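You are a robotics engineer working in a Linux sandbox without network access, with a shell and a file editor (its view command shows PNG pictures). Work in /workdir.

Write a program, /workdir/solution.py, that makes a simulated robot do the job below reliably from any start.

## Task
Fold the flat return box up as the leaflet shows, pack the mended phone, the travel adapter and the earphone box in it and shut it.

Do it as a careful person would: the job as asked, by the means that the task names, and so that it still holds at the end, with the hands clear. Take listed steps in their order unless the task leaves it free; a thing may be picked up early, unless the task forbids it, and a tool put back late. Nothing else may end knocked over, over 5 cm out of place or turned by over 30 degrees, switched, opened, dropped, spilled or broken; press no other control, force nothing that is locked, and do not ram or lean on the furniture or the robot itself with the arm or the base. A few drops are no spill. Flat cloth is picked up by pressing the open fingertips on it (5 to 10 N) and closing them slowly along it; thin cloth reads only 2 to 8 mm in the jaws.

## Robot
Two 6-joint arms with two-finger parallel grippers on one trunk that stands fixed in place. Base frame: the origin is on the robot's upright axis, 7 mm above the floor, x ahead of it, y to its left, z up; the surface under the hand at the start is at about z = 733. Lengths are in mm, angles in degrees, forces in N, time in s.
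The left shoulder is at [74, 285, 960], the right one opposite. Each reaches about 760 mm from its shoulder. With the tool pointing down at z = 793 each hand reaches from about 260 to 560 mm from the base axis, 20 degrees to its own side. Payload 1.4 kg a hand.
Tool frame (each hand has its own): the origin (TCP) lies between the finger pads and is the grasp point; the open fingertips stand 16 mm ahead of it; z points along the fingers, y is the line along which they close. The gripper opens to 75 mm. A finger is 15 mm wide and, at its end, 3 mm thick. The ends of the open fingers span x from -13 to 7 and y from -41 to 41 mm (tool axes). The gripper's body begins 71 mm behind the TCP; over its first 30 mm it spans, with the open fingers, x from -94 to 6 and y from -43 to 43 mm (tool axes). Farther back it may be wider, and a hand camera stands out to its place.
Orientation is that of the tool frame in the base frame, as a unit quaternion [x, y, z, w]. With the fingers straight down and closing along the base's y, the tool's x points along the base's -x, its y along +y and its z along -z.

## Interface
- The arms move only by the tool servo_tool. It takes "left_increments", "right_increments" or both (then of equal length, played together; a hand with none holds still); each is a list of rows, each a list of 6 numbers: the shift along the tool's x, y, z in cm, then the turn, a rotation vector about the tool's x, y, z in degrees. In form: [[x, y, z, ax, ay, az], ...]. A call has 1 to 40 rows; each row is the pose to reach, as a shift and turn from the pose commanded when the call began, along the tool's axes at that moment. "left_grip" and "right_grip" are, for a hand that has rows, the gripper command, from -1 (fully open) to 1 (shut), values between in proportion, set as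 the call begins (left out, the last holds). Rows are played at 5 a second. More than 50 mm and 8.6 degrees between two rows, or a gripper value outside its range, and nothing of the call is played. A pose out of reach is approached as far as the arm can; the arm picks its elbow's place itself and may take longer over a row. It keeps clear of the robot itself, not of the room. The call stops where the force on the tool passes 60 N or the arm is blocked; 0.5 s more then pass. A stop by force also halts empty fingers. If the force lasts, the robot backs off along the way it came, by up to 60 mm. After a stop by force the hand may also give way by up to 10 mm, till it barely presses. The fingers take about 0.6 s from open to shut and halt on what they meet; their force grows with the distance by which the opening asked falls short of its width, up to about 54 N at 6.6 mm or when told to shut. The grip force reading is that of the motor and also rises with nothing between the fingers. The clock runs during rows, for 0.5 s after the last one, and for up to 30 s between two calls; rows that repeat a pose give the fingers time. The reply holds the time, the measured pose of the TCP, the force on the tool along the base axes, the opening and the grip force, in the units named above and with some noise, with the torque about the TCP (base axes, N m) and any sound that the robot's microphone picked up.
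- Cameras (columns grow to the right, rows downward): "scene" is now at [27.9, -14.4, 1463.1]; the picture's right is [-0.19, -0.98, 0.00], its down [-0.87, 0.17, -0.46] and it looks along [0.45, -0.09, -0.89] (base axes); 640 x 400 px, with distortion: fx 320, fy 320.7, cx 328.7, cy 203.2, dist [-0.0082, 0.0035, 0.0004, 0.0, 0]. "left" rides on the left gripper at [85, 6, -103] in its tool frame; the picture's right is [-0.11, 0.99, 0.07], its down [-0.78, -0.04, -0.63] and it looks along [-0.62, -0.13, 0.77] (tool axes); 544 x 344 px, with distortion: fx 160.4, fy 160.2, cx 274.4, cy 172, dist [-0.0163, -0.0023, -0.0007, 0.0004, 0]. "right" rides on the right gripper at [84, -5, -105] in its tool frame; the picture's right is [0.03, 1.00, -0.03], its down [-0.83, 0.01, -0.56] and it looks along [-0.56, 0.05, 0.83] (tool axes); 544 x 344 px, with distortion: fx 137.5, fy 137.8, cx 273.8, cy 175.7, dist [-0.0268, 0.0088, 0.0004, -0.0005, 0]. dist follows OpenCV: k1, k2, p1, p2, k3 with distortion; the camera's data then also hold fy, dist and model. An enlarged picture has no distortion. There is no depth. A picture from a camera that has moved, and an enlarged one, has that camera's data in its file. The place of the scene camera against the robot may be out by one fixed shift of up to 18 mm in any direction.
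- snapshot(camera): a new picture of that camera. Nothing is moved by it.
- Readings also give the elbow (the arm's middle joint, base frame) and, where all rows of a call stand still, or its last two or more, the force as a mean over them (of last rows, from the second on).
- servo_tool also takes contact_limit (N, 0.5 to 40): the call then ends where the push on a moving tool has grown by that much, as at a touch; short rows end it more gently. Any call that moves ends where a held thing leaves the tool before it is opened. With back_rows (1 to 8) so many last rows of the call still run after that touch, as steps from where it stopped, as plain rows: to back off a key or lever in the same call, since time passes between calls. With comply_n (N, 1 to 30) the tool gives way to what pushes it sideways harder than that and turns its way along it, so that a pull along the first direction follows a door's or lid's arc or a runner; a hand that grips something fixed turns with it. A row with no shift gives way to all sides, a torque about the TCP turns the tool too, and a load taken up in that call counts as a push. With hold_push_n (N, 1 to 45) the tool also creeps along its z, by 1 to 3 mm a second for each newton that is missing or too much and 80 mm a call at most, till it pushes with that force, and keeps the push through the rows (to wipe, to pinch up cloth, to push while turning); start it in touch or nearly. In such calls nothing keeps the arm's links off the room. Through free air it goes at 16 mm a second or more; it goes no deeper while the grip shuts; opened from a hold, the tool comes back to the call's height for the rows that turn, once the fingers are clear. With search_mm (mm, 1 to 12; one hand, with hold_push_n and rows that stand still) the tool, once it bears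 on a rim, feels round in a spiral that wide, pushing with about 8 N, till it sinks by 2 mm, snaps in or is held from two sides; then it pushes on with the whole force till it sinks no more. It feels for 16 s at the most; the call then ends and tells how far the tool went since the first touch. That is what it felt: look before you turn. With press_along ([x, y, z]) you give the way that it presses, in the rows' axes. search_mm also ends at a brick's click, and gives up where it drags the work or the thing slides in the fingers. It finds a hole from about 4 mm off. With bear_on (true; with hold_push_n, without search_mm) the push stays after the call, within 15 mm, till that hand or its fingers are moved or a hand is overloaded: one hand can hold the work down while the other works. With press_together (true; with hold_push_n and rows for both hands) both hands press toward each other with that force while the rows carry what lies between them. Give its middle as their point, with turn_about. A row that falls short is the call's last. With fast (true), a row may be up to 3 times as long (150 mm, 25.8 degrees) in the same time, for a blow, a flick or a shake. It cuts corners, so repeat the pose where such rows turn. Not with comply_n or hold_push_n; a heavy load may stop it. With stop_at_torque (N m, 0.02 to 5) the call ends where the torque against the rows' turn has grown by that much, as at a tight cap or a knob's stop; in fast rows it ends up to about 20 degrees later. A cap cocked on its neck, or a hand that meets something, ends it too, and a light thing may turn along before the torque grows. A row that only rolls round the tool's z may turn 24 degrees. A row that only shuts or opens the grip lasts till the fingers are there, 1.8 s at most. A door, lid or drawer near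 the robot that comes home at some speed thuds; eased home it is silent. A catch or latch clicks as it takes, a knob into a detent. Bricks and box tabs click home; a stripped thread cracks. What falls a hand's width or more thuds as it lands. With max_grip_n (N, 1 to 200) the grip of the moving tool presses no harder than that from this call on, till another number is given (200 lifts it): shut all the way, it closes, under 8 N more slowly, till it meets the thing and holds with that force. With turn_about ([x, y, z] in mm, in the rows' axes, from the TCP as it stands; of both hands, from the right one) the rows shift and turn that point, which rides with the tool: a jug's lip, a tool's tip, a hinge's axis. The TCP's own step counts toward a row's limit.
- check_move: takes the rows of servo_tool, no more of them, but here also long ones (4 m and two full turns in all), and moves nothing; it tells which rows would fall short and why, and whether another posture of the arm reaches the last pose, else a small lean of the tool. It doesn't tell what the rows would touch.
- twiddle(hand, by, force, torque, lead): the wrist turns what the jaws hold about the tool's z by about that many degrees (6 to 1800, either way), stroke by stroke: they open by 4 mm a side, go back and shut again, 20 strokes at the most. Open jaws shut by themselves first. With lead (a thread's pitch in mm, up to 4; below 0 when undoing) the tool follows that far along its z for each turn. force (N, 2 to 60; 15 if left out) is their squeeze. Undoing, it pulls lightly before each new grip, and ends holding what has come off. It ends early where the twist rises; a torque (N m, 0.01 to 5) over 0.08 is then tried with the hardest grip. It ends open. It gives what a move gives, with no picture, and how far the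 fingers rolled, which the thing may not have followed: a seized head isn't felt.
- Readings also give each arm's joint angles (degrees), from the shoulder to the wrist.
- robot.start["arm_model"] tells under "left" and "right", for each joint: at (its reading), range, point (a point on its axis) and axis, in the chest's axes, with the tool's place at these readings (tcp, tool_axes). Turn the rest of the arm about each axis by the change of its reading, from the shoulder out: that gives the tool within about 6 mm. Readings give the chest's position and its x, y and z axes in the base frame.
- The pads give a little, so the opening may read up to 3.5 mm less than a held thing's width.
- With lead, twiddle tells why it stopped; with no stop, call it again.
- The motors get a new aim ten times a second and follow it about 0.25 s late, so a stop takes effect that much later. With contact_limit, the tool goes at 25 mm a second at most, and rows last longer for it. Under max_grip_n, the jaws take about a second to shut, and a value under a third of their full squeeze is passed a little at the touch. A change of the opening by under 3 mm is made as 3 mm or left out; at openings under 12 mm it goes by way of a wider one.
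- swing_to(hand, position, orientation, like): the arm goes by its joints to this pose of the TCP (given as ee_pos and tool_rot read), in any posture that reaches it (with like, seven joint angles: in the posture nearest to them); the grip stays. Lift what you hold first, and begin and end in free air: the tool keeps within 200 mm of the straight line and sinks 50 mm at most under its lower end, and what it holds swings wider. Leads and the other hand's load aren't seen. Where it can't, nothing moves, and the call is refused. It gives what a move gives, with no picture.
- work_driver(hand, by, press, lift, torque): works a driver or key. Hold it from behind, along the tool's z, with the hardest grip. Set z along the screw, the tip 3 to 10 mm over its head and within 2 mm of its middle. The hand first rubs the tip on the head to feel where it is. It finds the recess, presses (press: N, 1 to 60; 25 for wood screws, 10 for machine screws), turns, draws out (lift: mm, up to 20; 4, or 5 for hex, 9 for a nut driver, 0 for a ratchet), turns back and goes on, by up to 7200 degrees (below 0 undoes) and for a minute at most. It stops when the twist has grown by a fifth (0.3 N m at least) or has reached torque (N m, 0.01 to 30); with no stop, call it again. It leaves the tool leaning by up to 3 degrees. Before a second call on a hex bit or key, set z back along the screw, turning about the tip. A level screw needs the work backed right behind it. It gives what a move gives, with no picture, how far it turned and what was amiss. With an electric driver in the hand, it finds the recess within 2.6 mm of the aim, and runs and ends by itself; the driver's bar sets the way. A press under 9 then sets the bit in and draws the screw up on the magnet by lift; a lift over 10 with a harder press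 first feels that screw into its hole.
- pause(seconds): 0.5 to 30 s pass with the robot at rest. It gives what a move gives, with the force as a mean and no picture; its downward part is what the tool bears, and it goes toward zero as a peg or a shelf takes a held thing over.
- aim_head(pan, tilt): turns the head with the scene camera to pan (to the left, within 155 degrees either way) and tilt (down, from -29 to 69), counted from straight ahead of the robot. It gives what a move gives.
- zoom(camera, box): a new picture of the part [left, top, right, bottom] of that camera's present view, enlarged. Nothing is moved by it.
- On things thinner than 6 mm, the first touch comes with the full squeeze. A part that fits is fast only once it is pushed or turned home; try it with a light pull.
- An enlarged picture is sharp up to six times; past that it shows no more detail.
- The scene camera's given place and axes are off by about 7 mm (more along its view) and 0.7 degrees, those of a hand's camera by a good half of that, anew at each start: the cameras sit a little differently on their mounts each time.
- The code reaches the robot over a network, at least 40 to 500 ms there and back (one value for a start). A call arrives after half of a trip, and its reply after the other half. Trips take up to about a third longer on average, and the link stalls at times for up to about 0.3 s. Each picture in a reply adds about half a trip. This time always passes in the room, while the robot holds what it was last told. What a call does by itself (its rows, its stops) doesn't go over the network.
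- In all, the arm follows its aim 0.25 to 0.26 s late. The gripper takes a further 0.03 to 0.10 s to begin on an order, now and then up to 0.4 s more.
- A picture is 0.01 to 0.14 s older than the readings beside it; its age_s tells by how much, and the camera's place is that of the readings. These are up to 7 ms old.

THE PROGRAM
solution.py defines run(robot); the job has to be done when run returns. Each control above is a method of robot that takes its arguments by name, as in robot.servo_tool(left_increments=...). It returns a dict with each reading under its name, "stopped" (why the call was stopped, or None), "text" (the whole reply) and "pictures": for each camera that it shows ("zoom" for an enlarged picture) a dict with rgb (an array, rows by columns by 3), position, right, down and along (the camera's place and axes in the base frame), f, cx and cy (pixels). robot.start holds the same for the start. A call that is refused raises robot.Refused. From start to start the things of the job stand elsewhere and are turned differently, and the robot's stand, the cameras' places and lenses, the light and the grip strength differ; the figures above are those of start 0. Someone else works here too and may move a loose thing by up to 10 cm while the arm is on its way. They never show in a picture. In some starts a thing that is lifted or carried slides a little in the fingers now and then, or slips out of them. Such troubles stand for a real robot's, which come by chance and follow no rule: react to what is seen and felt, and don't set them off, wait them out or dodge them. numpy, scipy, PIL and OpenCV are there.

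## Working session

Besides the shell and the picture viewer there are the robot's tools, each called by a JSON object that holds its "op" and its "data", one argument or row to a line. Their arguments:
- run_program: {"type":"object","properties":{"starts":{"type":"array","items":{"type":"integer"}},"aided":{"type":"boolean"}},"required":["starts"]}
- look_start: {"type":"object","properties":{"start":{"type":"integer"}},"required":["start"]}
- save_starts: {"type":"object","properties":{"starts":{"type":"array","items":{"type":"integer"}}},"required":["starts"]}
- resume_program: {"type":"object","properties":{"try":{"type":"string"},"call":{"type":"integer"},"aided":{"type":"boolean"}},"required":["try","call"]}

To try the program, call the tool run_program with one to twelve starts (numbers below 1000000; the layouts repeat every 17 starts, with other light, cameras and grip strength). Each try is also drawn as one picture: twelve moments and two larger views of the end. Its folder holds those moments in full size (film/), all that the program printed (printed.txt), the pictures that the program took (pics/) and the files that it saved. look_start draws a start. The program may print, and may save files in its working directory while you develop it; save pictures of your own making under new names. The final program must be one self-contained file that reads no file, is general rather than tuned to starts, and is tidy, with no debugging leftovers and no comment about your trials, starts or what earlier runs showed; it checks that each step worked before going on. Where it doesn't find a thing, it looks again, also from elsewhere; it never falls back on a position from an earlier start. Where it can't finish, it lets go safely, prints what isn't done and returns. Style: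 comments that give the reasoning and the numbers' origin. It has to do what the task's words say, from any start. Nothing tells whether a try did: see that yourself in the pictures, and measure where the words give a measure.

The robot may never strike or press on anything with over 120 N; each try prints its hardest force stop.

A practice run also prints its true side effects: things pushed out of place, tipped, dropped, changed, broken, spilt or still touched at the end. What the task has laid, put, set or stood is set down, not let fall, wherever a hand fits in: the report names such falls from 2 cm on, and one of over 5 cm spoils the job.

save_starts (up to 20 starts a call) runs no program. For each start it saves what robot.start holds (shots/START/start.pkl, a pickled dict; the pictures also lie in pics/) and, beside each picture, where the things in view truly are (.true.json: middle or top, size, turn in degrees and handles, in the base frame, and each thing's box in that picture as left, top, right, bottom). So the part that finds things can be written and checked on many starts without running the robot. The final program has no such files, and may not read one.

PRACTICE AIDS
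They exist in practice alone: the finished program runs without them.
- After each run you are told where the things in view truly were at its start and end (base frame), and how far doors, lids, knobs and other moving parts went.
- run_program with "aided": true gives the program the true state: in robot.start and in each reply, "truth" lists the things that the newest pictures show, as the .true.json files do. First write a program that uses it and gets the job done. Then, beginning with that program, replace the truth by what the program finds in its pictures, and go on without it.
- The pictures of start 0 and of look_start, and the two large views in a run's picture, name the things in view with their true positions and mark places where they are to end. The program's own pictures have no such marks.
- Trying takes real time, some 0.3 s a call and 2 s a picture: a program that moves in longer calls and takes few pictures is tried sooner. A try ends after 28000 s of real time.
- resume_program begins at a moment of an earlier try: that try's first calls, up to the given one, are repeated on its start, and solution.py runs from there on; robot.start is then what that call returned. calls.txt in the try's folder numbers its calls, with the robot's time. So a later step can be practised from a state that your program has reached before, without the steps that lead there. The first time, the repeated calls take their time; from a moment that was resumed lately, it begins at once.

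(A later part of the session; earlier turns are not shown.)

```bash
cd /workdir && cat src/worker.py src/table.py
```

```text
# ---------------------------------------------------------------- looking, and moves that all steps use
HOLD = 36.0          # N on the card: with a friction of 0.45 on the table it withstands the prying finger
NO_PUSH = np.zeros(3)
# Poses for pictures of the blank, spread like those of the folding: fingertip (mm from the box), heading, leans.
SURVEY_POSES = [((-20, 20, 90), 180, 0, 0), ((-30, 110, 70), 180, 0, 35), ((-70, 60, 70), 120, -25, 10), ((20, 30, 70), 240, 10, 10),
                ((-40, -50, 70), 160, -10, 20), ((60, 100, 80), 210, 5, -5), ((-80, 20, 60), 170, -18, 0), ((110, 30, 70), 100, -10, 30)]


def attitude(heading, lean_x=0.0, lean_y=0.0, sign=1):
    """Tool axes with the camera side toward heading and the hand leaning toward +x, +y; sign -1 mirrors in y."""
    return rotv(np.radians([-sign * lean_y, lean_x, 0])) @ rot(EZ, sign * (heading - 180)) @ DOWN


def tip_at(axes, point, tip=TIP):
    """The tool pose that puts its point tip at a point."""
    return pose(axes, np.asarray(point, float) - axes @ np.asarray(tip, float))


class Worker:
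    """Knows where the box is and how far each crease is folded."""

    def __init__(self, robot):
        self.robot, self.rig = robot, Rig(robot)
        self.box = flat_pose(430, -50, 740, 0)       # the middle of the search
        self.angles = dict.fromkeys(FOLDS + ["rock"], 0.0)
        self.scene_error = np.eye(4)
        self.palettes = {}
        self.working = {}                            # the folds that the present step may change, with their ranges
        self.attempt = 0                             # how often the present step has failed
        self.overview = self.table = self.held = None

    def scene(self):
        self.overview = View(self.robot.snapshot(camera="scene")["pictures"]["scene"])
        self.overview.pose = self.overview.given @ self.scene_error
        if not self.table:
            self.palettes["scene"] = palette(self.overview, self.box[2, 3])
        return Sight(self.overview, *self.palettes["scene"])

    def zoom(self, points, margin):
        """An enlarged scene picture of these points and so many mm around them."""
        pixels = self.overview.project(np.reshape(points, (-1, 1, 3)) + margin * np.r_[np.eye(3), -np.eye(3)]).reshape(-1, 2)
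        size = self.overview.size
        corners = np.r_[np.clip(pixels.min(0), 0, size - 40), np.clip(pixels.max(0), 40, size)]
        view = View(self.robot.zoom(camera="scene", box=[int(c) for c in corners])["pictures"]["zoom"])
        view.pose = view.given @ self.scene_error
        return Sight(view, *self.palettes["scene"], self.table.lookalikes(view) if self.table else 0)

    def hand_sight(self, arm):
        return Sight(self.rig.hand_view(arm), *self.palettes[arm.name])

    def corners(self, angles):
        return np.vstack([apply(self.box @ t, CORNERS[name]) for name, t in panel_poses(angles).items()])

    def rise(self, name):
        """How high a panel reaches over the table."""
        return apply(panel_poses(self.angles)[name], CORNERS[name])[:, 2].max()

    def look(self, arm=None, folds=None):
        """Find the box anew, and the folds given as name: (least, expected, most).

        From above a fold hardly shows, so the camera of a free hand beside it helps. If the model doesn't fit, the box
        may have been moved, or else another fold has changed.
        """
        folds = folds or {}
        guess = {**self.angles, **{name: f[1] for name, f in folds.items()}}
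        asked = {name: f[::2] for name, f in folds.items()}
        # Once the inner wall is latched, the tray's folds can't change.
        others = [{name: (-50 if "ear" in name else 0, 125) for name in group}
                  for group in LID_GROUPS + TRAY_GROUPS * int(self.angles["inner"] != 90) if any(self.angles[name] for name in group)]
        close = [self.hand_sight(arm)] if arm else []
        for shift, turn, free in [(20, 8, asked), (140, 50, asked)] + [(140, 50, {**other, **asked}) for other in others]:
            scene = self.zoom(self.corners(guess), shift + 10)
            _, box, angles = fit_box([scene] + close, self.box, guess, free, shift, turn)
            self.saw(scene, close, box, angles, {n: (f[0], guess[n], f[1]) for n, f in free.items()}, guess)  # DEV
            if scene.misfit(box, angles) < 0.12:
                self.box, self.angles = box, angles
                return angles
        raise Failed("the box does not look as it should")

    def check(self, arm=None, expected=None):
        """Look what has become of the folds that are being worked on."""
        guess = {**self.angles, **(expected or {})}
        return self.look(arm, {name: (least, guess[name], most) for name, (least, most) in self.working.items()})

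    def find_blank(self):
        """Find the flat blank. Its known size and level lie also correct the scene camera and give the table's height."""
        self.park(*self.rig.arms)
        for pan, tilt in ((-4, 61), (20, 58), (-28, 58)):
            self.rig.take(self.robot.aim_head(pan=pan, tilt=tilt))
            sight = self.scene()
            fits = [fit_box([sight], flat_pose(430, 8 * pan, self.box[2, 3], yaw), {}, {}, 220, 55) for yaw in (0, 90, 180, 270)]
            self.box = max(fits, key=lambda fit: fit[0])[1]
            if sight.misfit(self.box, {}) > 0.25:
                continue
            view = self.zoom(self.corners({}), 25).view
            found = locate_camera(view, inv(self.box) @ view.pose)
            if found:
                seen = view.given @ inv(found[0])
                self.box = flat_pose(*seen[:3, 3], yaw_of(seen))
                self.scene_error = inv(view.given) @ self.box @ found[0]
                sight.view.pose = sight.view.given @ self.scene_error
                self.table = Table(sight, self.box)
                self.zero()  # DEV
                return
        raise Failed("the flat box is not to be seen")

    def survey(self):
        """With the hands out of the way, note where the other things stand now: someone may have moved one."""
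        self.release()
        self.park(*self.rig.arms)
        self.table.note_things(self.scene(), self.box, self.angles)

    def calibrate(self, poses):
        """Learn each arm's reading errors from its camera's pictures of the flat blank."""
        before = self.box
        for arm in self.rig.arms:
            arm.sightings, misses = [], []
            for point, *turn in poses:
                target = tip_at(attitude(*turn, arm.sign), self.box[:3, 3] + np.multiply(point, (1, arm.sign, 1)))
                if not self.can_reach(arm, target):
                    continue
                self.rig.move({arm: target}, speed=160, dwell=2, free=True)
                view = self.rig.hand_view(arm)
                camera = inv(self.box) @ view.pose
                found = locate_camera(view, aim_at_blank(view, camera) if len(arm.sightings) < 3 else camera)
                if found:
                    self.palettes.setdefault(arm.name, palette(view, self.box[2, 3]))
                    arm.sightings.append((view.q, self.box @ found[0], found[1]))
                    misses = arm.calibrate()
            self.robot.note(arm.name, np.array(misses), arm.errors[:9])  # DEV
            self.park(arm)
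            if np.sum(np.less(misses, 3)) < len(poses) / 2:          # in standard deviations
                raise Failed(f"the {arm.name} hand's pictures of the flat box don't agree")
        self.look()
        if gap(before, self.box)[0] > 4:
            raise Failed("the flat box moved while it was measured")

    @property
    def facing(self):
        """1 if the lid points away from the robot, -1 if the box lies the other way round."""
        return 1 if self.box[0, 0] >= 0 else -1

    @property
    def frame(self):
        """The box frame, turned half round if need be: the two sides are alike either way."""
        return self.box @ np.diag([self.facing, self.facing, 1, 1])

    def side_of(self, arm):
        return "left side" if arm.sign == self.facing else "right side"

    def at(self, axes, point, tip=TIP):
        """Like tip_at, with axes and point in the box frame."""
        return self.frame @ tip_at(axes, point, tip)

    def along(self, vector):
        return self.frame[:3, :3] @ np.asarray(vector, float)

    def tip(self, arm):
        return apply(inv(self.frame) @ arm.now, TIP)

    @staticmethod
    def can_reach(arm, target):
        """Within the joints' ranges, and with camera and wrist off the shoulder plate (x under 145, z about 885)."""
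        parts = apply(target, [(90, 0, -122), (-44, 0, -165)])
        clear = np.hypot(np.maximum(parts[:, 0] - 145, 0), parts[:, 2] - 885) > (50, 85)
        return clear.all() and arm.margin(arm.reach(target, arm.q_goal)) > 5

    def is_at(self, place, within_x, within_y, within_yaw):
        off = inv(place) @ self.box
        return abs(off[0, 3]) < within_x and abs(off[1, 3]) < within_y and abs(yaw_of(off)) < within_yaw

    @staticmethod
    def on_side(arm, angle, radius, outside=3.0, x=0.0, crease=HALF_Y):
        """A point of a side or wing on the arm's side of the box, folded up by an angle."""
        return (x, arm.sign * crease, CARD / 2) + rot(EX, arm.sign * angle) @ (0, arm.sign * radius, -outside)

    def raised(self, tool, height):
        return shifted(tool, EZ * max(0.0, self.box[2, 3] + height - apply(tool, TIP)[2]))

    def travel(self, targets, height=90.0, grip=None):
        """Up, across with the fingertips at least so high over the table, and down to the targets."""
        paths = {arm: [self.raised(arm.goal, height), self.raised(target, height), target] for arm, target in targets.items()}
        for arm, path in paths.items():
            if gap(*path[:2])[1] > 130:          # the short way round might lead past the wrist's stop
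                path.insert(1, pose(attitude(160, -5, 10, arm.sign), (path[0][:3, 3] + path[1][:3, 3]) / 2))
        self.rig.move(paths, speed=160, push=dict.fromkeys(targets, NO_PUSH),
                      grip=dict.fromkeys(targets, grip) if np.isscalar(grip) else grip, dwell=1)

    def park(self, *arms):
        """Out of the scene camera's view of the table, by a way that keeps each hand off its own upper arm."""
        parked = {arm: pose(attitude(195, sign=arm.sign), (250, arm.sign * 375, 930)) for arm in arms}
        paths = {}
        for arm, target in parked.items():
            if gap(arm.goal, target)[0] > 30:
                up = self.raised(arm.goal, 120)
                paths[arm] = [up, shifted(blend(up, target, 0.4), max(0.0, 340 - up[0, 3]) * EX), target]
        self.rig.move(paths, speed=180, push=dict.fromkeys(arms, NO_PUSH))
        # Only out here can the jaws shut without catching anything.
        self.rig.move({arm: arm.goal for arm in arms if arm.width > 3}, grip=dict.fromkeys(arms, 0), dwell=3)
        self.say("park")  # DEV

    def let_up(self, arm, by=(0, 0, 30)):
        """Take the push off where the hand is, then move away."""
        if self.held and self.held[0] is arm:
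            self.held = None
        here = arm.stay()
        self.rig.move({arm: [here, shifted(here, self.along(by))]}, push={arm: NO_PUSH}, speed=70, roughly=True)
        if arm.adrift:
            self.rig.anchor(arm)

    def release(self):
        if self.held:
            self.let_up(self.held[0], (0, 0, 50))

    def back_off(self):
        """After trouble: both hands let go and draw back upward, the higher one first."""
        rig, arms = self.rig, sorted(self.rig.arms, key=lambda arm: -self.tip(arm)[2])
        # A raised lid follows the hand that holds it, and comes to lie over a hand behind the tray.
        at_lid = [arm for arm in arms if self.angles["back"] > 25 and abs(self.tip(arm)[1]) < 100]
        on_lid = [arm for arm in at_lid if self.tip(arm)[2] > 40]
        with suppress(Failed):
            rig.move({arm: arm.stay() for arm in arms}, push=dict.fromkeys(arms, NO_PUSH),
                     grip={arm: OPEN if arm in on_lid else arm.width + 20 for arm in arms}, dwell=4, max_grip_n=200)
        for aside, arm in product((0, 30, 60), arms):          # aside, if the trunk or the other hand is in the way
            x, y, z = self.tip(arm)
            lack = (235 if arm in on_lid else 125) - z
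            with suppress(Failed):
                if arm in at_lid and x > HALF_X and z < 40:
                    self.let_up(arm, (15, 160 * arm.sign - y, 10))
                if lack > 15 or arm.adrift:
                    self.let_up(arm, (aside * (arm.now[0, 3] < 330), aside * arm.sign, np.clip(lack, 0, 35 if aside == 30 else 200)))

    def hold(self, arm, x, y, *turn):
        """Pin the card down with shut fingertips, the hand leaning out of the other's way."""
        if self.held != (arm, x, y):
            self.release()
            other, place = self.rig.other(arm), self.at(attitude(*turn, arm.sign), (x, arm.sign * y, 0))
            self.travel({arm: shifted(place, 30 * EZ),
                         other: self.at(attitude(180, 0, 15, other.sign), (max(x - 60, -20), other.sign * 170, 90))}, grip=0)
            self.rig.move({arm: place}, speed=45)
            self.rig.move({arm: arm.now}, push={arm: HOLD * self.along((0, -0.2 * arm.sign, -1))}, dwell=1)
            self.held = (arm, x, y)
            self.say("hold", arm)  # DEV
            self.look()
            if np.linalg.norm(self.tip(arm) - (x, arm.sign * y, 0)) > 22:
                raise Failed("the finger does not pin the card where it should")

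    def bring(self, x, borne):
        """Carry the box by a raised side to the place for the next step, unless it is there."""
        def place():          # a box that lies the wrong way round takes two turns: the wrist rolls 130 degrees
            return self.table.station(x, borne, 0 if self.facing > 0 else -50)
        to = self.box
        for _ in range(4):
            if self.is_at(shifted(place(), 3 * EX), 11, 15 if self.attempt else 25, 6):
                return
            self.survey()
            to = shifted(place(), np.clip((to - self.box)[:3, 3], -15, 15))          # allow for what the last move missed by
            arm = self.rig.left if -90 < yaw_of(self.box) < -15 or self.angles["right side"] < 50 else self.rig.right
            angle = self.angles[self.side_of(arm)]
            lean, forward = (-12, -40) if self.angles["back"] + self.angles["lid"] > 60 else (0, 0)          # off a steep lid
            grasp = self.at(attitude(180, lean, 90 - angle, arm.sign), self.on_side(arm, angle, 29, 0, forward))
            self.travel({arm: shifted(grasp, 35 * EZ)}, grip=40)
            self.rig.move({arm: grasp}, speed=60, dwell=1)
            self.rig.move({arm: grasp}, grip={arm: 0}, dwell=5, max_grip_n=20)
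            self.say("pinch", arm)  # DEV
            # It turns about the middle of the whole sheet, and then high enough to pass over the items.
            middle, held = pose(p=(58, 0, 0)), inv(self.box) @ arm.now
            lift = (38 if gap(self.box, to)[1] > 20 else 6) * EZ
            path = [shifted(blend(self.box @ middle, to @ middle, s) @ inv(middle) @ held, lift) for s in np.linspace(0, 1, 7)]
            self.box = to
            self.rig.move({arm: path + [to @ held]}, speed=70, dwell=1)
            self.rig.insist([arm], {arm: NO_PUSH}, (1, 1, 0))
            self.say("brought", arm)  # DEV
            self.rig.move({arm: arm.stay()}, push={arm: NO_PUSH})
            self.rig.move({arm: arm.goal}, grip={arm: 30}, dwell=3, max_grip_n=200)
            self.park(arm)
            self.look(None, {name: (0, self.angles[name], 100) for name in FOLDS if "side" in name})



# ---------------------------------------------------------------- the table
class Table:
    """Where the table bears the box and where other things stand, from a picture with the arms out of the way."""

    def __init__(self, sight, box):
        self.z = z = box[2, 3]
        bare = cv2.morphologyEx(np.uint8(sight.from_above(cv2.erode(sight.table, disc(1)), z) > 0.5), cv2.MORPH_OPEN, disc(2))
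        # The floor may have the table's colour, but the table's dark rim parts them. The blank may cut
        # the top in two, so all parts that reach its middle count, and the hull closes the gaps.
        parts = cv2.connectedComponents(bare, connectivity=4)[1]
        top = np.isin(parts, parts[(bare > 0) & (np.abs(PLAN[..., 0] - 500) < 120) & (np.abs(PLAN[..., 1]) < 430)])
        self.top = cv2.fillConvexPoly(np.zeros_like(bare), cv2.convexHull(cv2.findNonZero(np.uint8(top))), 1)
        self.brown = cv2.dilate(np.uint8((sight.from_above(sight.card, z) > 0.3) & self.beside(sight, box, {})), disc(2))
        self.note_things(sight, box, {})

    def beside(self, sight, box, angles):
        return sight.from_above(cv2.dilate(sight.box_mask(box, angles), disc(3)), self.z) < 0.5

    def note_things(self, sight, box, angles):
        self.taken = (cv2.erode(self.top, disc(3)) > 0) & (sight.from_above(sight.table, self.z) < 0.3) & self.beside(sight, box, angles)
        # Card that shows beside the model is the box's own.
        self.taken &= (sight.from_above(sight.card, self.z) < 0.3) | (self.brown > 0)

    def lookalikes(self, view):
        """Where, in an enlarged picture, other things have the card's colour, as the leaflet's drawings have."""
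        rows, columns = np.array([0, 0, 200, 200]), np.array([0, 300, 0, 300])
        warp = cv2.getPerspectiveTransform(np.float32([columns, rows]).T, np.float32(view.project(PLAN[rows, columns] + self.z * EZ)))
        return cv2.warpPerspective(self.brown, warp, view.rgb.shape[1::-1])

    def clash(self, yaw):
        """For each place of the box: how much the blank, with 35 mm round it for the fingers, covers other things."""
        depth = np.max([depth_in(yaw, *part) for part in ((-128, 125, 141), (-177, 268, 88), (135, 245, 128), (-30, 35, 168))], 0)
        return summed(self.taken, np.clip(1 + depth / 35, 0, 2) ** 3)

    def station(self, x, borne, yaw=0):
        """The clear place nearest to x ahead, with the point so far beyond the box's middle (borne) over the table."""
        off_top = summed(1 - self.top, depth_in(0, borne - 3, borne + 3, 70) > 0)
        ahead = PLAN[..., 0] - x          # too near is worse than too far: the hands would meet the shoulder plate
        cost = self.clash(yaw) + 100 * off_top + (ahead / np.where(ahead > 0, 2, 0.5)) ** 2 + ((PLAN[..., 1] + 5) / 8) ** 2
        return flat_pose(*PLAN[np.unravel_index(cost.argmin(), cost.shape)][:2], self.z, yaw)

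    def room(self, point):
        """How far a point is from other things and from the table's rim."""
        return np.linalg.norm(PLAN[self.taken | (self.top == 0)][:, :2] - point[:2], axis=1).min()

    def between_ends(self, points):
        """Whether points keep 35 mm from the table's ends, where a wall may stand."""
        return all(self.top[np.linalg.norm(PLAN[..., :2] - (np.clip(x, 400, 650), y), axis=-1) < 35].all() for x, y, _ in points)
```

```bash
cd /workdir && cat src/model.py src/eyes.py
```

```text
# ---------------------------------------------------------------- the box
# Box frame: origin on the table under the middle of the floor panel, x toward the lid, y to the left, z up.
# The die-cut (mm) was measured in enlarged pictures of the flat blank.
CARD = 3.0
HALF_X, HALF_Y, WALL = 71.5, 91.5, 49.2


def _both_halves(points):
    return points + [(x, -y) for x, y in points[::-1]]


def _panels():
    """name: (parent, a point of the crease, the axis of the fold, the flat outline counter-clockwise)."""
    p = {"floor": (None, None, None, _both_halves([(71.5, 91.5), (-71.5, 91.5)])),
         "front": ("floor", (-71.5, 0), EY, _both_halves([(-71.5, 92.8), (-120.7, 92.8)])),
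         "top": ("front", (-120.7, 0), EY, _both_halves([(-120.7, 88.6), (-127.4, 88.6)])),
         "inner": ("top", (-127.4, 0), EY, _both_halves([(-127.4, 88.6), (-174.3, 85.6), (-174.3, 67.5), (-177.3, 65.5),
                                                         (-177.3, 35), (-174.3, 33)])),
         "back": ("floor", (71.5, 0), -EY, _both_halves([(121, 91.5), (71.5, 91.5)])),
         "lid": ("back", (121, 0), -EY, _both_halves([(253.5, 87.2), (121, 87.2)])),
         "flap": ("lid", (253.5, 0), -EY, _both_halves([(293.5, 72), (253.5, 82)]))}
    for s, side in ((1, "left"), (-1, "right")):
        def half(points):
            return [(x, s * y) for x, y in points][::s]
        p[side + " side"] = ("floor", (0, s * 91.5), s * EX, half([(68.5, 91.5), (68.5, 140.6), (-68.5, 140.6), (-68.5, 91.5)]))
        p[side + " front ear"] = (side + " side", (-68.3, 0), EY,
                                  half([(-68.3, 94.7), (-68.3, 138.5), (-108.3, 138.5), (-128, 128.3), (-128, 94.7)]))
        p[side + " back ear"] = (side + " side", (68.3, 0), -EY,
                                 half([(125.3, 94.8), (125.3, 128.4), (105.7, 138.5), (68.3, 138.5), (68.3, 94.8)]))
        p[side + " wing"] = ("lid", (0, s * 87.2), s * EX,
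                             half([(247.3, 87.2), (232.5, 127.7), (172.4, 127.7), (156.6, 120), (143.7, 111.5), (135, 103.5),
                                   (129, 94.5), (127.5, 87.2)]))
    return p


PANELS = _panels()
FOLDS = [n for n in PANELS if n != "floor"]
# Folds that hang on one another.
LID_GROUPS = [("back", "lid", "flap"), ("left wing", "right wing")]
TRAY_GROUPS = [(s + " side", s + " front ear", s + " back ear") for s in ("left", "right")] + [("front", "top", "inner")]
SLOTS = [[(-67, y0), (-67, y1), (-62.3, y1), (-62.3, y0)] for y0, y1 in ((32, 68.6), (-68.6, -32))]


def panel_poses(angles):
    """Each panel's motion from its place in the flat blank, in the box frame.

    "rock" folds the back crease the other way round: the tray tips up and the back wall stays where it is.
    """
    out = {}
    for name, (parent, point, axis, _) in PANELS.items():
        if parent is None:
            out[name] = turn_about(EY, (HALF_X, 0, CARD / 2), angles.get("rock", 0.0))
        else:
            fold = turn_about(axis, (*point, CARD / 2), angles.get(name, 0.0))
            out[name] = fold if name == "back" else out[parent] @ fold
    return out


def _cut_edges(spacing=4.0):
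    """Points along the cut edges of each panel, with their outward normals."""
    out = {}
    outlines = {n: np.array(v[3], np.float32) for n, v in PANELS.items()}
    for name, outline in outlines.items():
        rows = []
        for k, loop in enumerate([outline] + ([np.array(s) for s in SLOTS] if name == "floor" else [])):
            for a, b in zip(loop, np.roll(loop, -1, 0)):
                length = np.linalg.norm(b - a)
                normal = np.array([b[1] - a[1], a[0] - b[0]]) / length
                count = int((length - 3) / spacing)
                for i in range(count):
                    p = a + (b - a) * (0.5 + (i - (count - 1) / 2) * spacing / length)
                    probe = tuple(float(v) for v in p + 0.8 * normal)
                    if k or all(cv2.pointPolygonTest(o, probe, False) < 0 for o in outlines.values()):
                        rows.append([*p, CARD / 2, *normal, 0])
        out[name] = np.array(rows).reshape(-1, 6)
    return out


CUT_EDGES = _cut_edges()
CORNERS = {name: np.array([(*p, z) for p in panel[3] for z in (0, CARD)]) for name, panel in PANELS.items()}

# Sizes (mm) are those in the pictures and vary by some percent; the adapter's is that of its body.
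# share: the part of its outline that shows its colour. squeeze: N, least for the light carton.
Item = namedtuple("Item", "name size colour share squeeze pins match")
PHONE = Item("phone", (111, 46, 17), "blue", 0.25, 22, 0, 1.5)
ADAPTER = Item("travel adapter", (51, 36, 22), "white", 0.6, 22, 21, 1.8)
EARPHONES = Item("earphone box", (64, 44, 20), "orange", 0.6, 10, 0, 1.5)


# ---------------------------------------------------------------- cameras
class View:
    """A picture with its lens and the pose of its camera (x right, y down, z along)."""

    def __init__(self, picture):
        self.rgb = np.asarray(picture["rgb"], np.float32)
        self.f = np.array([picture["f"], picture.get("fy", picture["f"])], float)
        self.centre = np.array([picture["cx"], picture["cy"]], float)
        self.dist = np.array(picture.get("dist", np.zeros(5)), float)
        axes = np.array([picture["right"], picture["down"], picture["along"]], float).T
        self.given = pose(Rotation.from_matrix(axes).as_matrix(), picture["position"])
        self.pose = self.given
        self.size = np.array(self.rgb.shape[1::-1])

    def project(self, points, camera=None):
        """Pixels of points; those behind the camera or far outside its view come out far off the picture."""
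        c = apply(inv(self.pose if camera is None else camera), points)
        z = np.maximum(c[..., 2], 1e-3)
        x, y = c[..., 0] / z, c[..., 1] / z
        k1, k2, p1, p2 = self.dist[:4]
        r2 = np.minimum(x * x + y * y, 6.0)
        k = 1 + k1 * r2 + k2 * r2 * r2
        near = r2 < 6.0
        return np.stack([x * k + near * (2 * p1 * x * y + p2 * (r2 + 2 * x * x)),
                         y * k + near * (2 * p2 * x * y + p1 * (r2 + 2 * y * y))], -1) * self.f + self.centre

    def rays(self, pixels):
        matrix = np.array([[self.f[0], 0, self.centre[0]], [0, self.f[1], self.centre[1]], [0, 0, 1]])
        xy = cv2.undistortPoints(np.asarray(pixels, float).reshape(-1, 1, 2), matrix, self.dist).reshape(-1, 2)
        return np.c_[xy, np.ones(len(xy))] @ self.pose[:3, :3].T

    def on_plane(self, pixels, z):
        d = self.rays(pixels)
        return self.pose[:3, 3] + d * ((z - self.pose[2, 3]) / d[:, 2:])

    def inside(self, pixels, border=2):
        return ((pixels > border) & (pixels < self.size - 1 - border)).all(-1)


def sample(image, pixels):
    p = np.clip(pixels, -10, 3000).astype(np.float32)
    return cv2.remap(image, p[..., 0], p[..., 1], cv2.INTER_LINEAR, borderMode=cv2.BORDER_REPLICATE)


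def twist(v):
    """A small motion from three shifts (mm) and three turns (degrees)."""
    return pose(rotv(np.radians(v[3:6])), v[:3])


def tone_of(rgb):
    """Warmth (log red/blue), greenness and log brightness: a colour cast or the light only shifts these."""
    r, g, b = np.moveaxis(np.log(cv2.GaussianBlur(rgb, (0, 0), 0.8) + 8), -1, 0)
    return np.stack([r - b, g - (r + b) / 2, (r + g + b) / 3], -1)


def ramp(x, low, high):
    return np.clip((x - low) / (high - low), 0, 1)


def disc(radius):
    return cv2.getStructuringElement(cv2.MORPH_ELLIPSE, (2 * int(radius) + 1,) * 2)


def silhouette(shape, solids):
    """Mask of convex solids, each given by the pixels of its corners."""
    mask = np.zeros(shape, np.uint8)
    for corners in solids:
        cv2.fillConvexPoly(mask, cv2.convexHull(np.int32(np.clip(corners, -1500, 2000) * 16)), 1, shift=4)
    return mask


def masked_sum(image, mask):
    return cv2.mean(image, mask)[0] * cv2.countNonZero(mask)


def search(score, guess, bounds, rounds=45):
    """Maximise a score of many parameter sets at once; where it is indifferent, stay near the guess."""
    guess, bounds = np.array(guess, float), np.array(bounds, float)
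    span = bounds[:, 1] - bounds[:, 0]

    def cost(p):
        return 60 * (((p.T - guess) / span) ** 2).sum(1) - score(p)
    start = np.clip(guess, bounds[:, 0] + 0.01, bounds[:, 1] - 0.01)
    best = differential_evolution(cost, bounds, x0=start, popsize=10, maxiter=rounds, tol=0, mutation=(0.4, 0.9), recombination=0.8,
                                  seed=0, polish=False, vectorized=True, updating="deferred")
    return best.x, -best.fun


def grid(xs, ys):
    return np.stack([*np.meshgrid(xs, ys, indexing="ij"), np.zeros((len(xs), len(ys)))], -1)


CELL = 4.0
PLAN = grid(np.arange(120, 940, CELL), np.arange(-600, 601, CELL))       # the table as seen from above
AROUND = grid(*[np.arange(-340, 341, CELL)] * 2)


def depth_in(yaw, x0, x1, half_width):
    """How deep each cell around the origin lies within a turned rectangle (below 0: outside)."""
    x, y, _ = np.moveaxis(AROUND @ rot(EZ, yaw), -1, 0)
    return np.minimum(np.minimum(x - x0, x1 - x), half_width - np.abs(y))


def around(place, radius):
    return np.linalg.norm(PLAN[..., :2] - place[:2, 3], axis=-1) < radius


def summed(image, kernel):
    return cv2.filter2D(np.float32(image), -1, np.float32(kernel), borderType=cv2.BORDER_CONSTANT)


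def palette(view, z):
    """The table's tone in this camera, and how much warmer and redder the card is: the bluest parts ahead are table."""
    pixels = view.project(grid(np.arange(340, 720, CELL), np.arange(-450, 450, CELL)) + z * EZ)
    tones = sample(tone_of(view.rgb), pixels)[view.inside(pixels)]
    table = np.median(tones[tones[:, 0] < np.percentile(tones[:, 0], 50)], 0)
    warmth, green, _ = (tones - table).T
    card = (warmth > 0.42) & (warmth < 1.1)
    return table, np.median(np.r_[0.6, warmth[card]]), np.median(np.r_[0.23, (warmth / 2 - green)[card]])


def box_solids(view, box, angles):
    return [view.project(apply(box @ t, CORNERS[name])) for name, t in panel_poses(angles).items()]


class Sight:
    """A picture sorted by colour against the blue-grey table, which fills much of every picture."""

    def __init__(self, view, table, card, red, lookalikes=0):
        self.view = view
        tone = tone_of(view.rgb)
        near = (np.abs(tone - table) < (0.11, 0.06, 0.4)).all(-1)
        warmth, green, light = np.moveaxis(np.float32(tone - (np.median(tone[near], 0) if near.mean() > 0.05 else table)), -1, 0)
        self.tone = np.dstack([warmth, green, light])  # DEV
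        # Grey things (arms, floor, adapter) are about 0.22 warmer than the table, the card about 0.6.
        self.table = ramp(np.abs(warmth), 0.16, 0.09) * ramp(np.abs(green), 0.1, 0.05) * ramp(light, -0.6, -0.4) * ramp(light, 0.3, 0.18)
        hue = green / np.maximum(warmth, 0.1)         # red -0.3, orange -0.1 to 0.2, yellow 0.35
        # Red against green tells orange from card: even pale with glare, it has 0.15 more.
        orange = ramp(warmth / 2 - green - red, 0.07, 0.14) * ramp(np.abs(hue - 0.03), 0.27, 0.2)
        self.card = ramp(warmth / card, 0.5, 0.7) * ramp(warmth / card, 2.1, 1.8) * (1 - lookalikes)
        self.colour = {"blue": ramp(warmth, -0.09, -0.18),
                       "orange": orange,
                       "white": ramp(light, 0.08, 0.2) * (1 - self.card) * ramp(np.abs(warmth - 0.25), 0.25, 0.15)}
        # What is neither card nor table may hide the card, so it hardly counts against it.
        self.evidence = np.float32(1.05 * self.card - 0.95 * self.table - 0.05)
        # The open flutes make a cut edge a dark line.
        lines = cv2.morphologyEx(light, cv2.MORPH_BLACKHAT, disc(5))
        self.flutes = cv2.GaussianBlur(np.float32(ramp(lines, 0.05, 0.45) * cv2.dilate(self.card, disc(3))), (0, 0), 1.5)

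    def from_above(self, image, z):
        pixels = self.view.project(PLAN + z * EZ)
        return sample(np.float32(image), pixels) * self.view.inside(pixels)

    def box_score(self, boxes, angles, edged):
        """For a stack of poses and angles: card covered less table covered, plus cut edges that lie on dark lines."""
        view, poses = self.view, panel_poses(angles)
        total = np.array([masked_sum(self.evidence, silhouette(self.card.shape, c)) for c in zip(*box_solids(view, boxes, angles))])
        for name in [n for n in edged if len(CUT_EDGES.get(n, ()))]:
            t, edge = boxes @ poses[name], CUT_EDGES[name]
            points = apply(t, edge[:, :3])
            to_eye = view.pose[:3, 3] - points
            facing = (edge[:, 3:] @ np.swapaxes(t[:, :3, :3], 1, 2) * to_eye).sum(-1) / np.linalg.norm(to_eye, axis=-1)
            pixels = view.project(points)
            total += 30 * (sample(self.flutes, pixels) * view.inside(pixels) * ramp(facing, 0.2, 0.7)).sum(1)
        return total

    def box_mask(self, box, angles):
        return silhouette(self.card.shape, box_solids(self.view, box, angles))

    def misfit(self, box, angles):
        """The share of the outline that has table just inside it or card just outside."""
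        mask = self.box_mask(box, angles)
        inner = cv2.erode(mask, disc(3)) - cv2.erode(mask, disc(6))
        outer = cv2.dilate(mask, disc(6)) - cv2.dilate(mask, disc(3))
        wrong = masked_sum(self.table, inner) + masked_sum(self.card, outer)
        return (wrong + 20) / (wrong + masked_sum(self.card, inner) + 20)

    def find_item(self, item, z, where):
        """The best match (score up to 2, pose) for an item that lies at height z on the cells `where` of the plan."""
        length, width, height = item.size
        own = self.colour[item.colour]
        foreign = np.maximum((1 - self.table) * (1 - self.card), own)
        maps = [self.from_above(m, z + height / 2) for m in (1 - foreign, own)]
        if item.colour != "blue":          # the phone's white keys lie within its blue frame
            maps[1] *= 1 - cv2.morphologyEx(np.uint8(self.from_above(cv2.dilate(self.colour["blue"], disc(1)), z + height / 2) > 0.7),
                                            cv2.MORPH_CLOSE, disc(int(26 / CELL)))
        matches = []
        for yaw in range(0, 180, 12):
            depth = depth_in(yaw, -length / 2, length / 2, width / 2)[60:-60, 60:-60]
            inside, ring = depth > 0, (depth < -14) & (depth > -28)
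            # An item fills its rectangle, lies free all round (unlike the labels and cases of the
            # chargers' row) and shows its colour on a good part of it.
            score = summed(maps[0], ring / ring.sum() - inside / inside.sum()) + np.minimum(summed(maps[1], inside / inside.sum()) / item.share, 1)
            cell = np.unravel_index((score * where).argmax(), score.shape)
            matches.append((score[cell] * where[cell], *PLAN[cell][:2], yaw))
        match, *guess = max(matches)
        corners = np.array([(x, y, h) for x in (-length / 2, length / 2) for y in (-width / 2, width / 2) for h in (0, height)])
        evidence = np.float32(own + foreign - 1)

        def fit(p):
            solids = self.view.project(apply(flat_pose(p[0], p[1], z, p[2]), corners * p[3][:, None, None]))
            return 3 * np.array([masked_sum(evidence, silhouette(own.shape, [s])) for s in solids])
        p, _ = search(fit, guess + [1], [(g - 20, g + 20) for g in guess] + [(0.85, 1.15)], 30)
        # x is to point the way of the adapter's pins: they make stripes across a strip beyond the body's end.
        strip = grid(length / 2 * p[3] + np.arange(7, 17), np.arange(-14, 14.5, 0.5)) + height / 2 * EZ

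        def stripes(way):
            profile = np.median(sample(self.view.rgb, self.view.project(apply(way, strip))), 0)
            return np.abs(2 * profile[6:-6] - profile[:-12] - profile[12:]).sum()
        return match, max((flat_pose(p[0], p[1], z, p[2] + turn) for turn in (0, 180)), key=stripes)


def fit_box(sights, box, angles, ranges, shift, turn):
    """The box's place, and the folds named in ranges, that explain the pictures best; first the fit's score."""
    names = list(ranges)

    def state(p):
        return flat_pose(p[0], p[1], box[2, 3], p[2]), {**angles, **dict(zip(names, p[3:]))}
    guess = [box[0, 3], box[1, 3], yaw_of(box)]
    bounds = [(g - d, g + d) for g, d in zip(guess, (shift, shift, turn))] + list(ranges.values())
    p, best = search(lambda p: sum(s.box_score(*state(p), names) for s in sights), guess + [angles[n] for n in names], bounds)
    return (best, *state(p))


BLANK_EDGES = np.vstack(list(CUT_EDGES.values()))


def blank_edges(view, camera, reach):
    """Where the flat blank's edges show within so many pixels of their predicted places."""
    points, normals = BLANK_EDGES[:, :3].copy(), BLANK_EDGES[:, 3:]
    # An edge turned away shows its upper rim; of one that faces the camera, the upper third still looks like card.
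    points[:, 2] = np.where(((camera[:3, 3] - points) * normals).sum(1) > 0, 1.9, CARD)
    pixels = view.project(points, camera)
    along = view.project(points + np.cross(EZ, normals), camera) - pixels
    out = np.c_[along[:, 1], -along[:, 0]] / (np.linalg.norm(along, axis=1)[:, None] + 1e-9)
    out *= np.sign(((view.project(points + normals, camera) - pixels) * out).sum(1))[:, None]
    steps = np.arange(-reach - 3, reach + 3.01, 0.5)
    profile = sample(view.rgb, pixels[:, None] + steps[None, :, None] * out[:, None])
    warmth = profile[..., 0] - profile[..., 2]
    drop, steps = warmth[:, :-4] - warmth[:, 4:], steps[2:-2]
    rows, window = np.arange(len(points)), np.arange(-4, 5)
    peak = 4 + (drop * np.exp(-0.5 * (steps / reach) ** 2))[:, 4:-4].argmax(1)
    weights = np.clip(drop[rows[:, None], peak[:, None] + window] - 0.2 * drop[rows, peak][:, None], 0, None)
    found = pixels + (steps[peak] + 0.5 * (weights @ window) / (weights.sum(1) + 1e-9))[:, None] * out
    # The card shows 0.55 to 0.95 of the table's blue; where a dark finger hides it, there is less blue outside.
    unhidden = profile[rows, peak + 7, 2] > 0.88 * profile[rows, peak - 3, 2]
    good = view.inside(found, 4) & view.inside(pixels) & (drop[rows, peak] > 12) & unhidden
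    return points[good], found[good], out[good]


def aim_at_blank(view, camera):
    """Turn a roughly known camera (box frame) so that the flat blank's outline falls on the card's."""
    warmth = cv2.GaussianBlur(view.rgb[..., 0] - view.rgb[..., 2], (0, 0), 2.5)
    probes = np.stack([BLANK_EDGES[::2, :3] + side * BLANK_EDGES[::2, 3:] for side in (-8, 8)])

    def contrast(candidate):
        pixels = view.project(probes, candidate)
        within, without = sample(warmth, pixels)
        return ((within - without) * view.inside(pixels).all(0)).sum()
    return max((camera @ twist(np.array([0, 0, 0, a, b, roll])) for roll in range(-6, 7, 3)
                for a in np.arange(-14, 14.1, 1.4) for b in np.arange(-11.2, 11.3, 1.4)), key=contrast)


def locate_camera(view, camera):
    """The camera's pose in the frame of the flat blank, with its covariance; None if the edges don't match."""
    for reach in (10, 8, 5, 3, 2, 2):
        points, found, out = blank_edges(view, camera, reach)
        if len(points) < 60:
            return None

        def residuals(motion):
            return ((view.project(points, camera @ twist(motion)) - found) * out).sum(1)
        for _ in range(3):
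            r = residuals(np.zeros(6))
            j = np.stack([(residuals(0.01 * e) - r) / 0.01 for e in np.eye(6)], 1)
            weight = 1 / (1 + (4 * r / reach) ** 2)
            normal = j.T @ (j * weight[:, None])
            camera = camera @ twist(-np.linalg.solve(normal + 0.01 * reach ** 2 * np.eye(6), j.T @ (weight * r)))
    # An edge is found to about half a pixel.
    return (camera, 0.25 * np.linalg.inv(normal + 1e-6 * np.eye(6))) if np.median(np.abs(r)) < 0.5 else None
```

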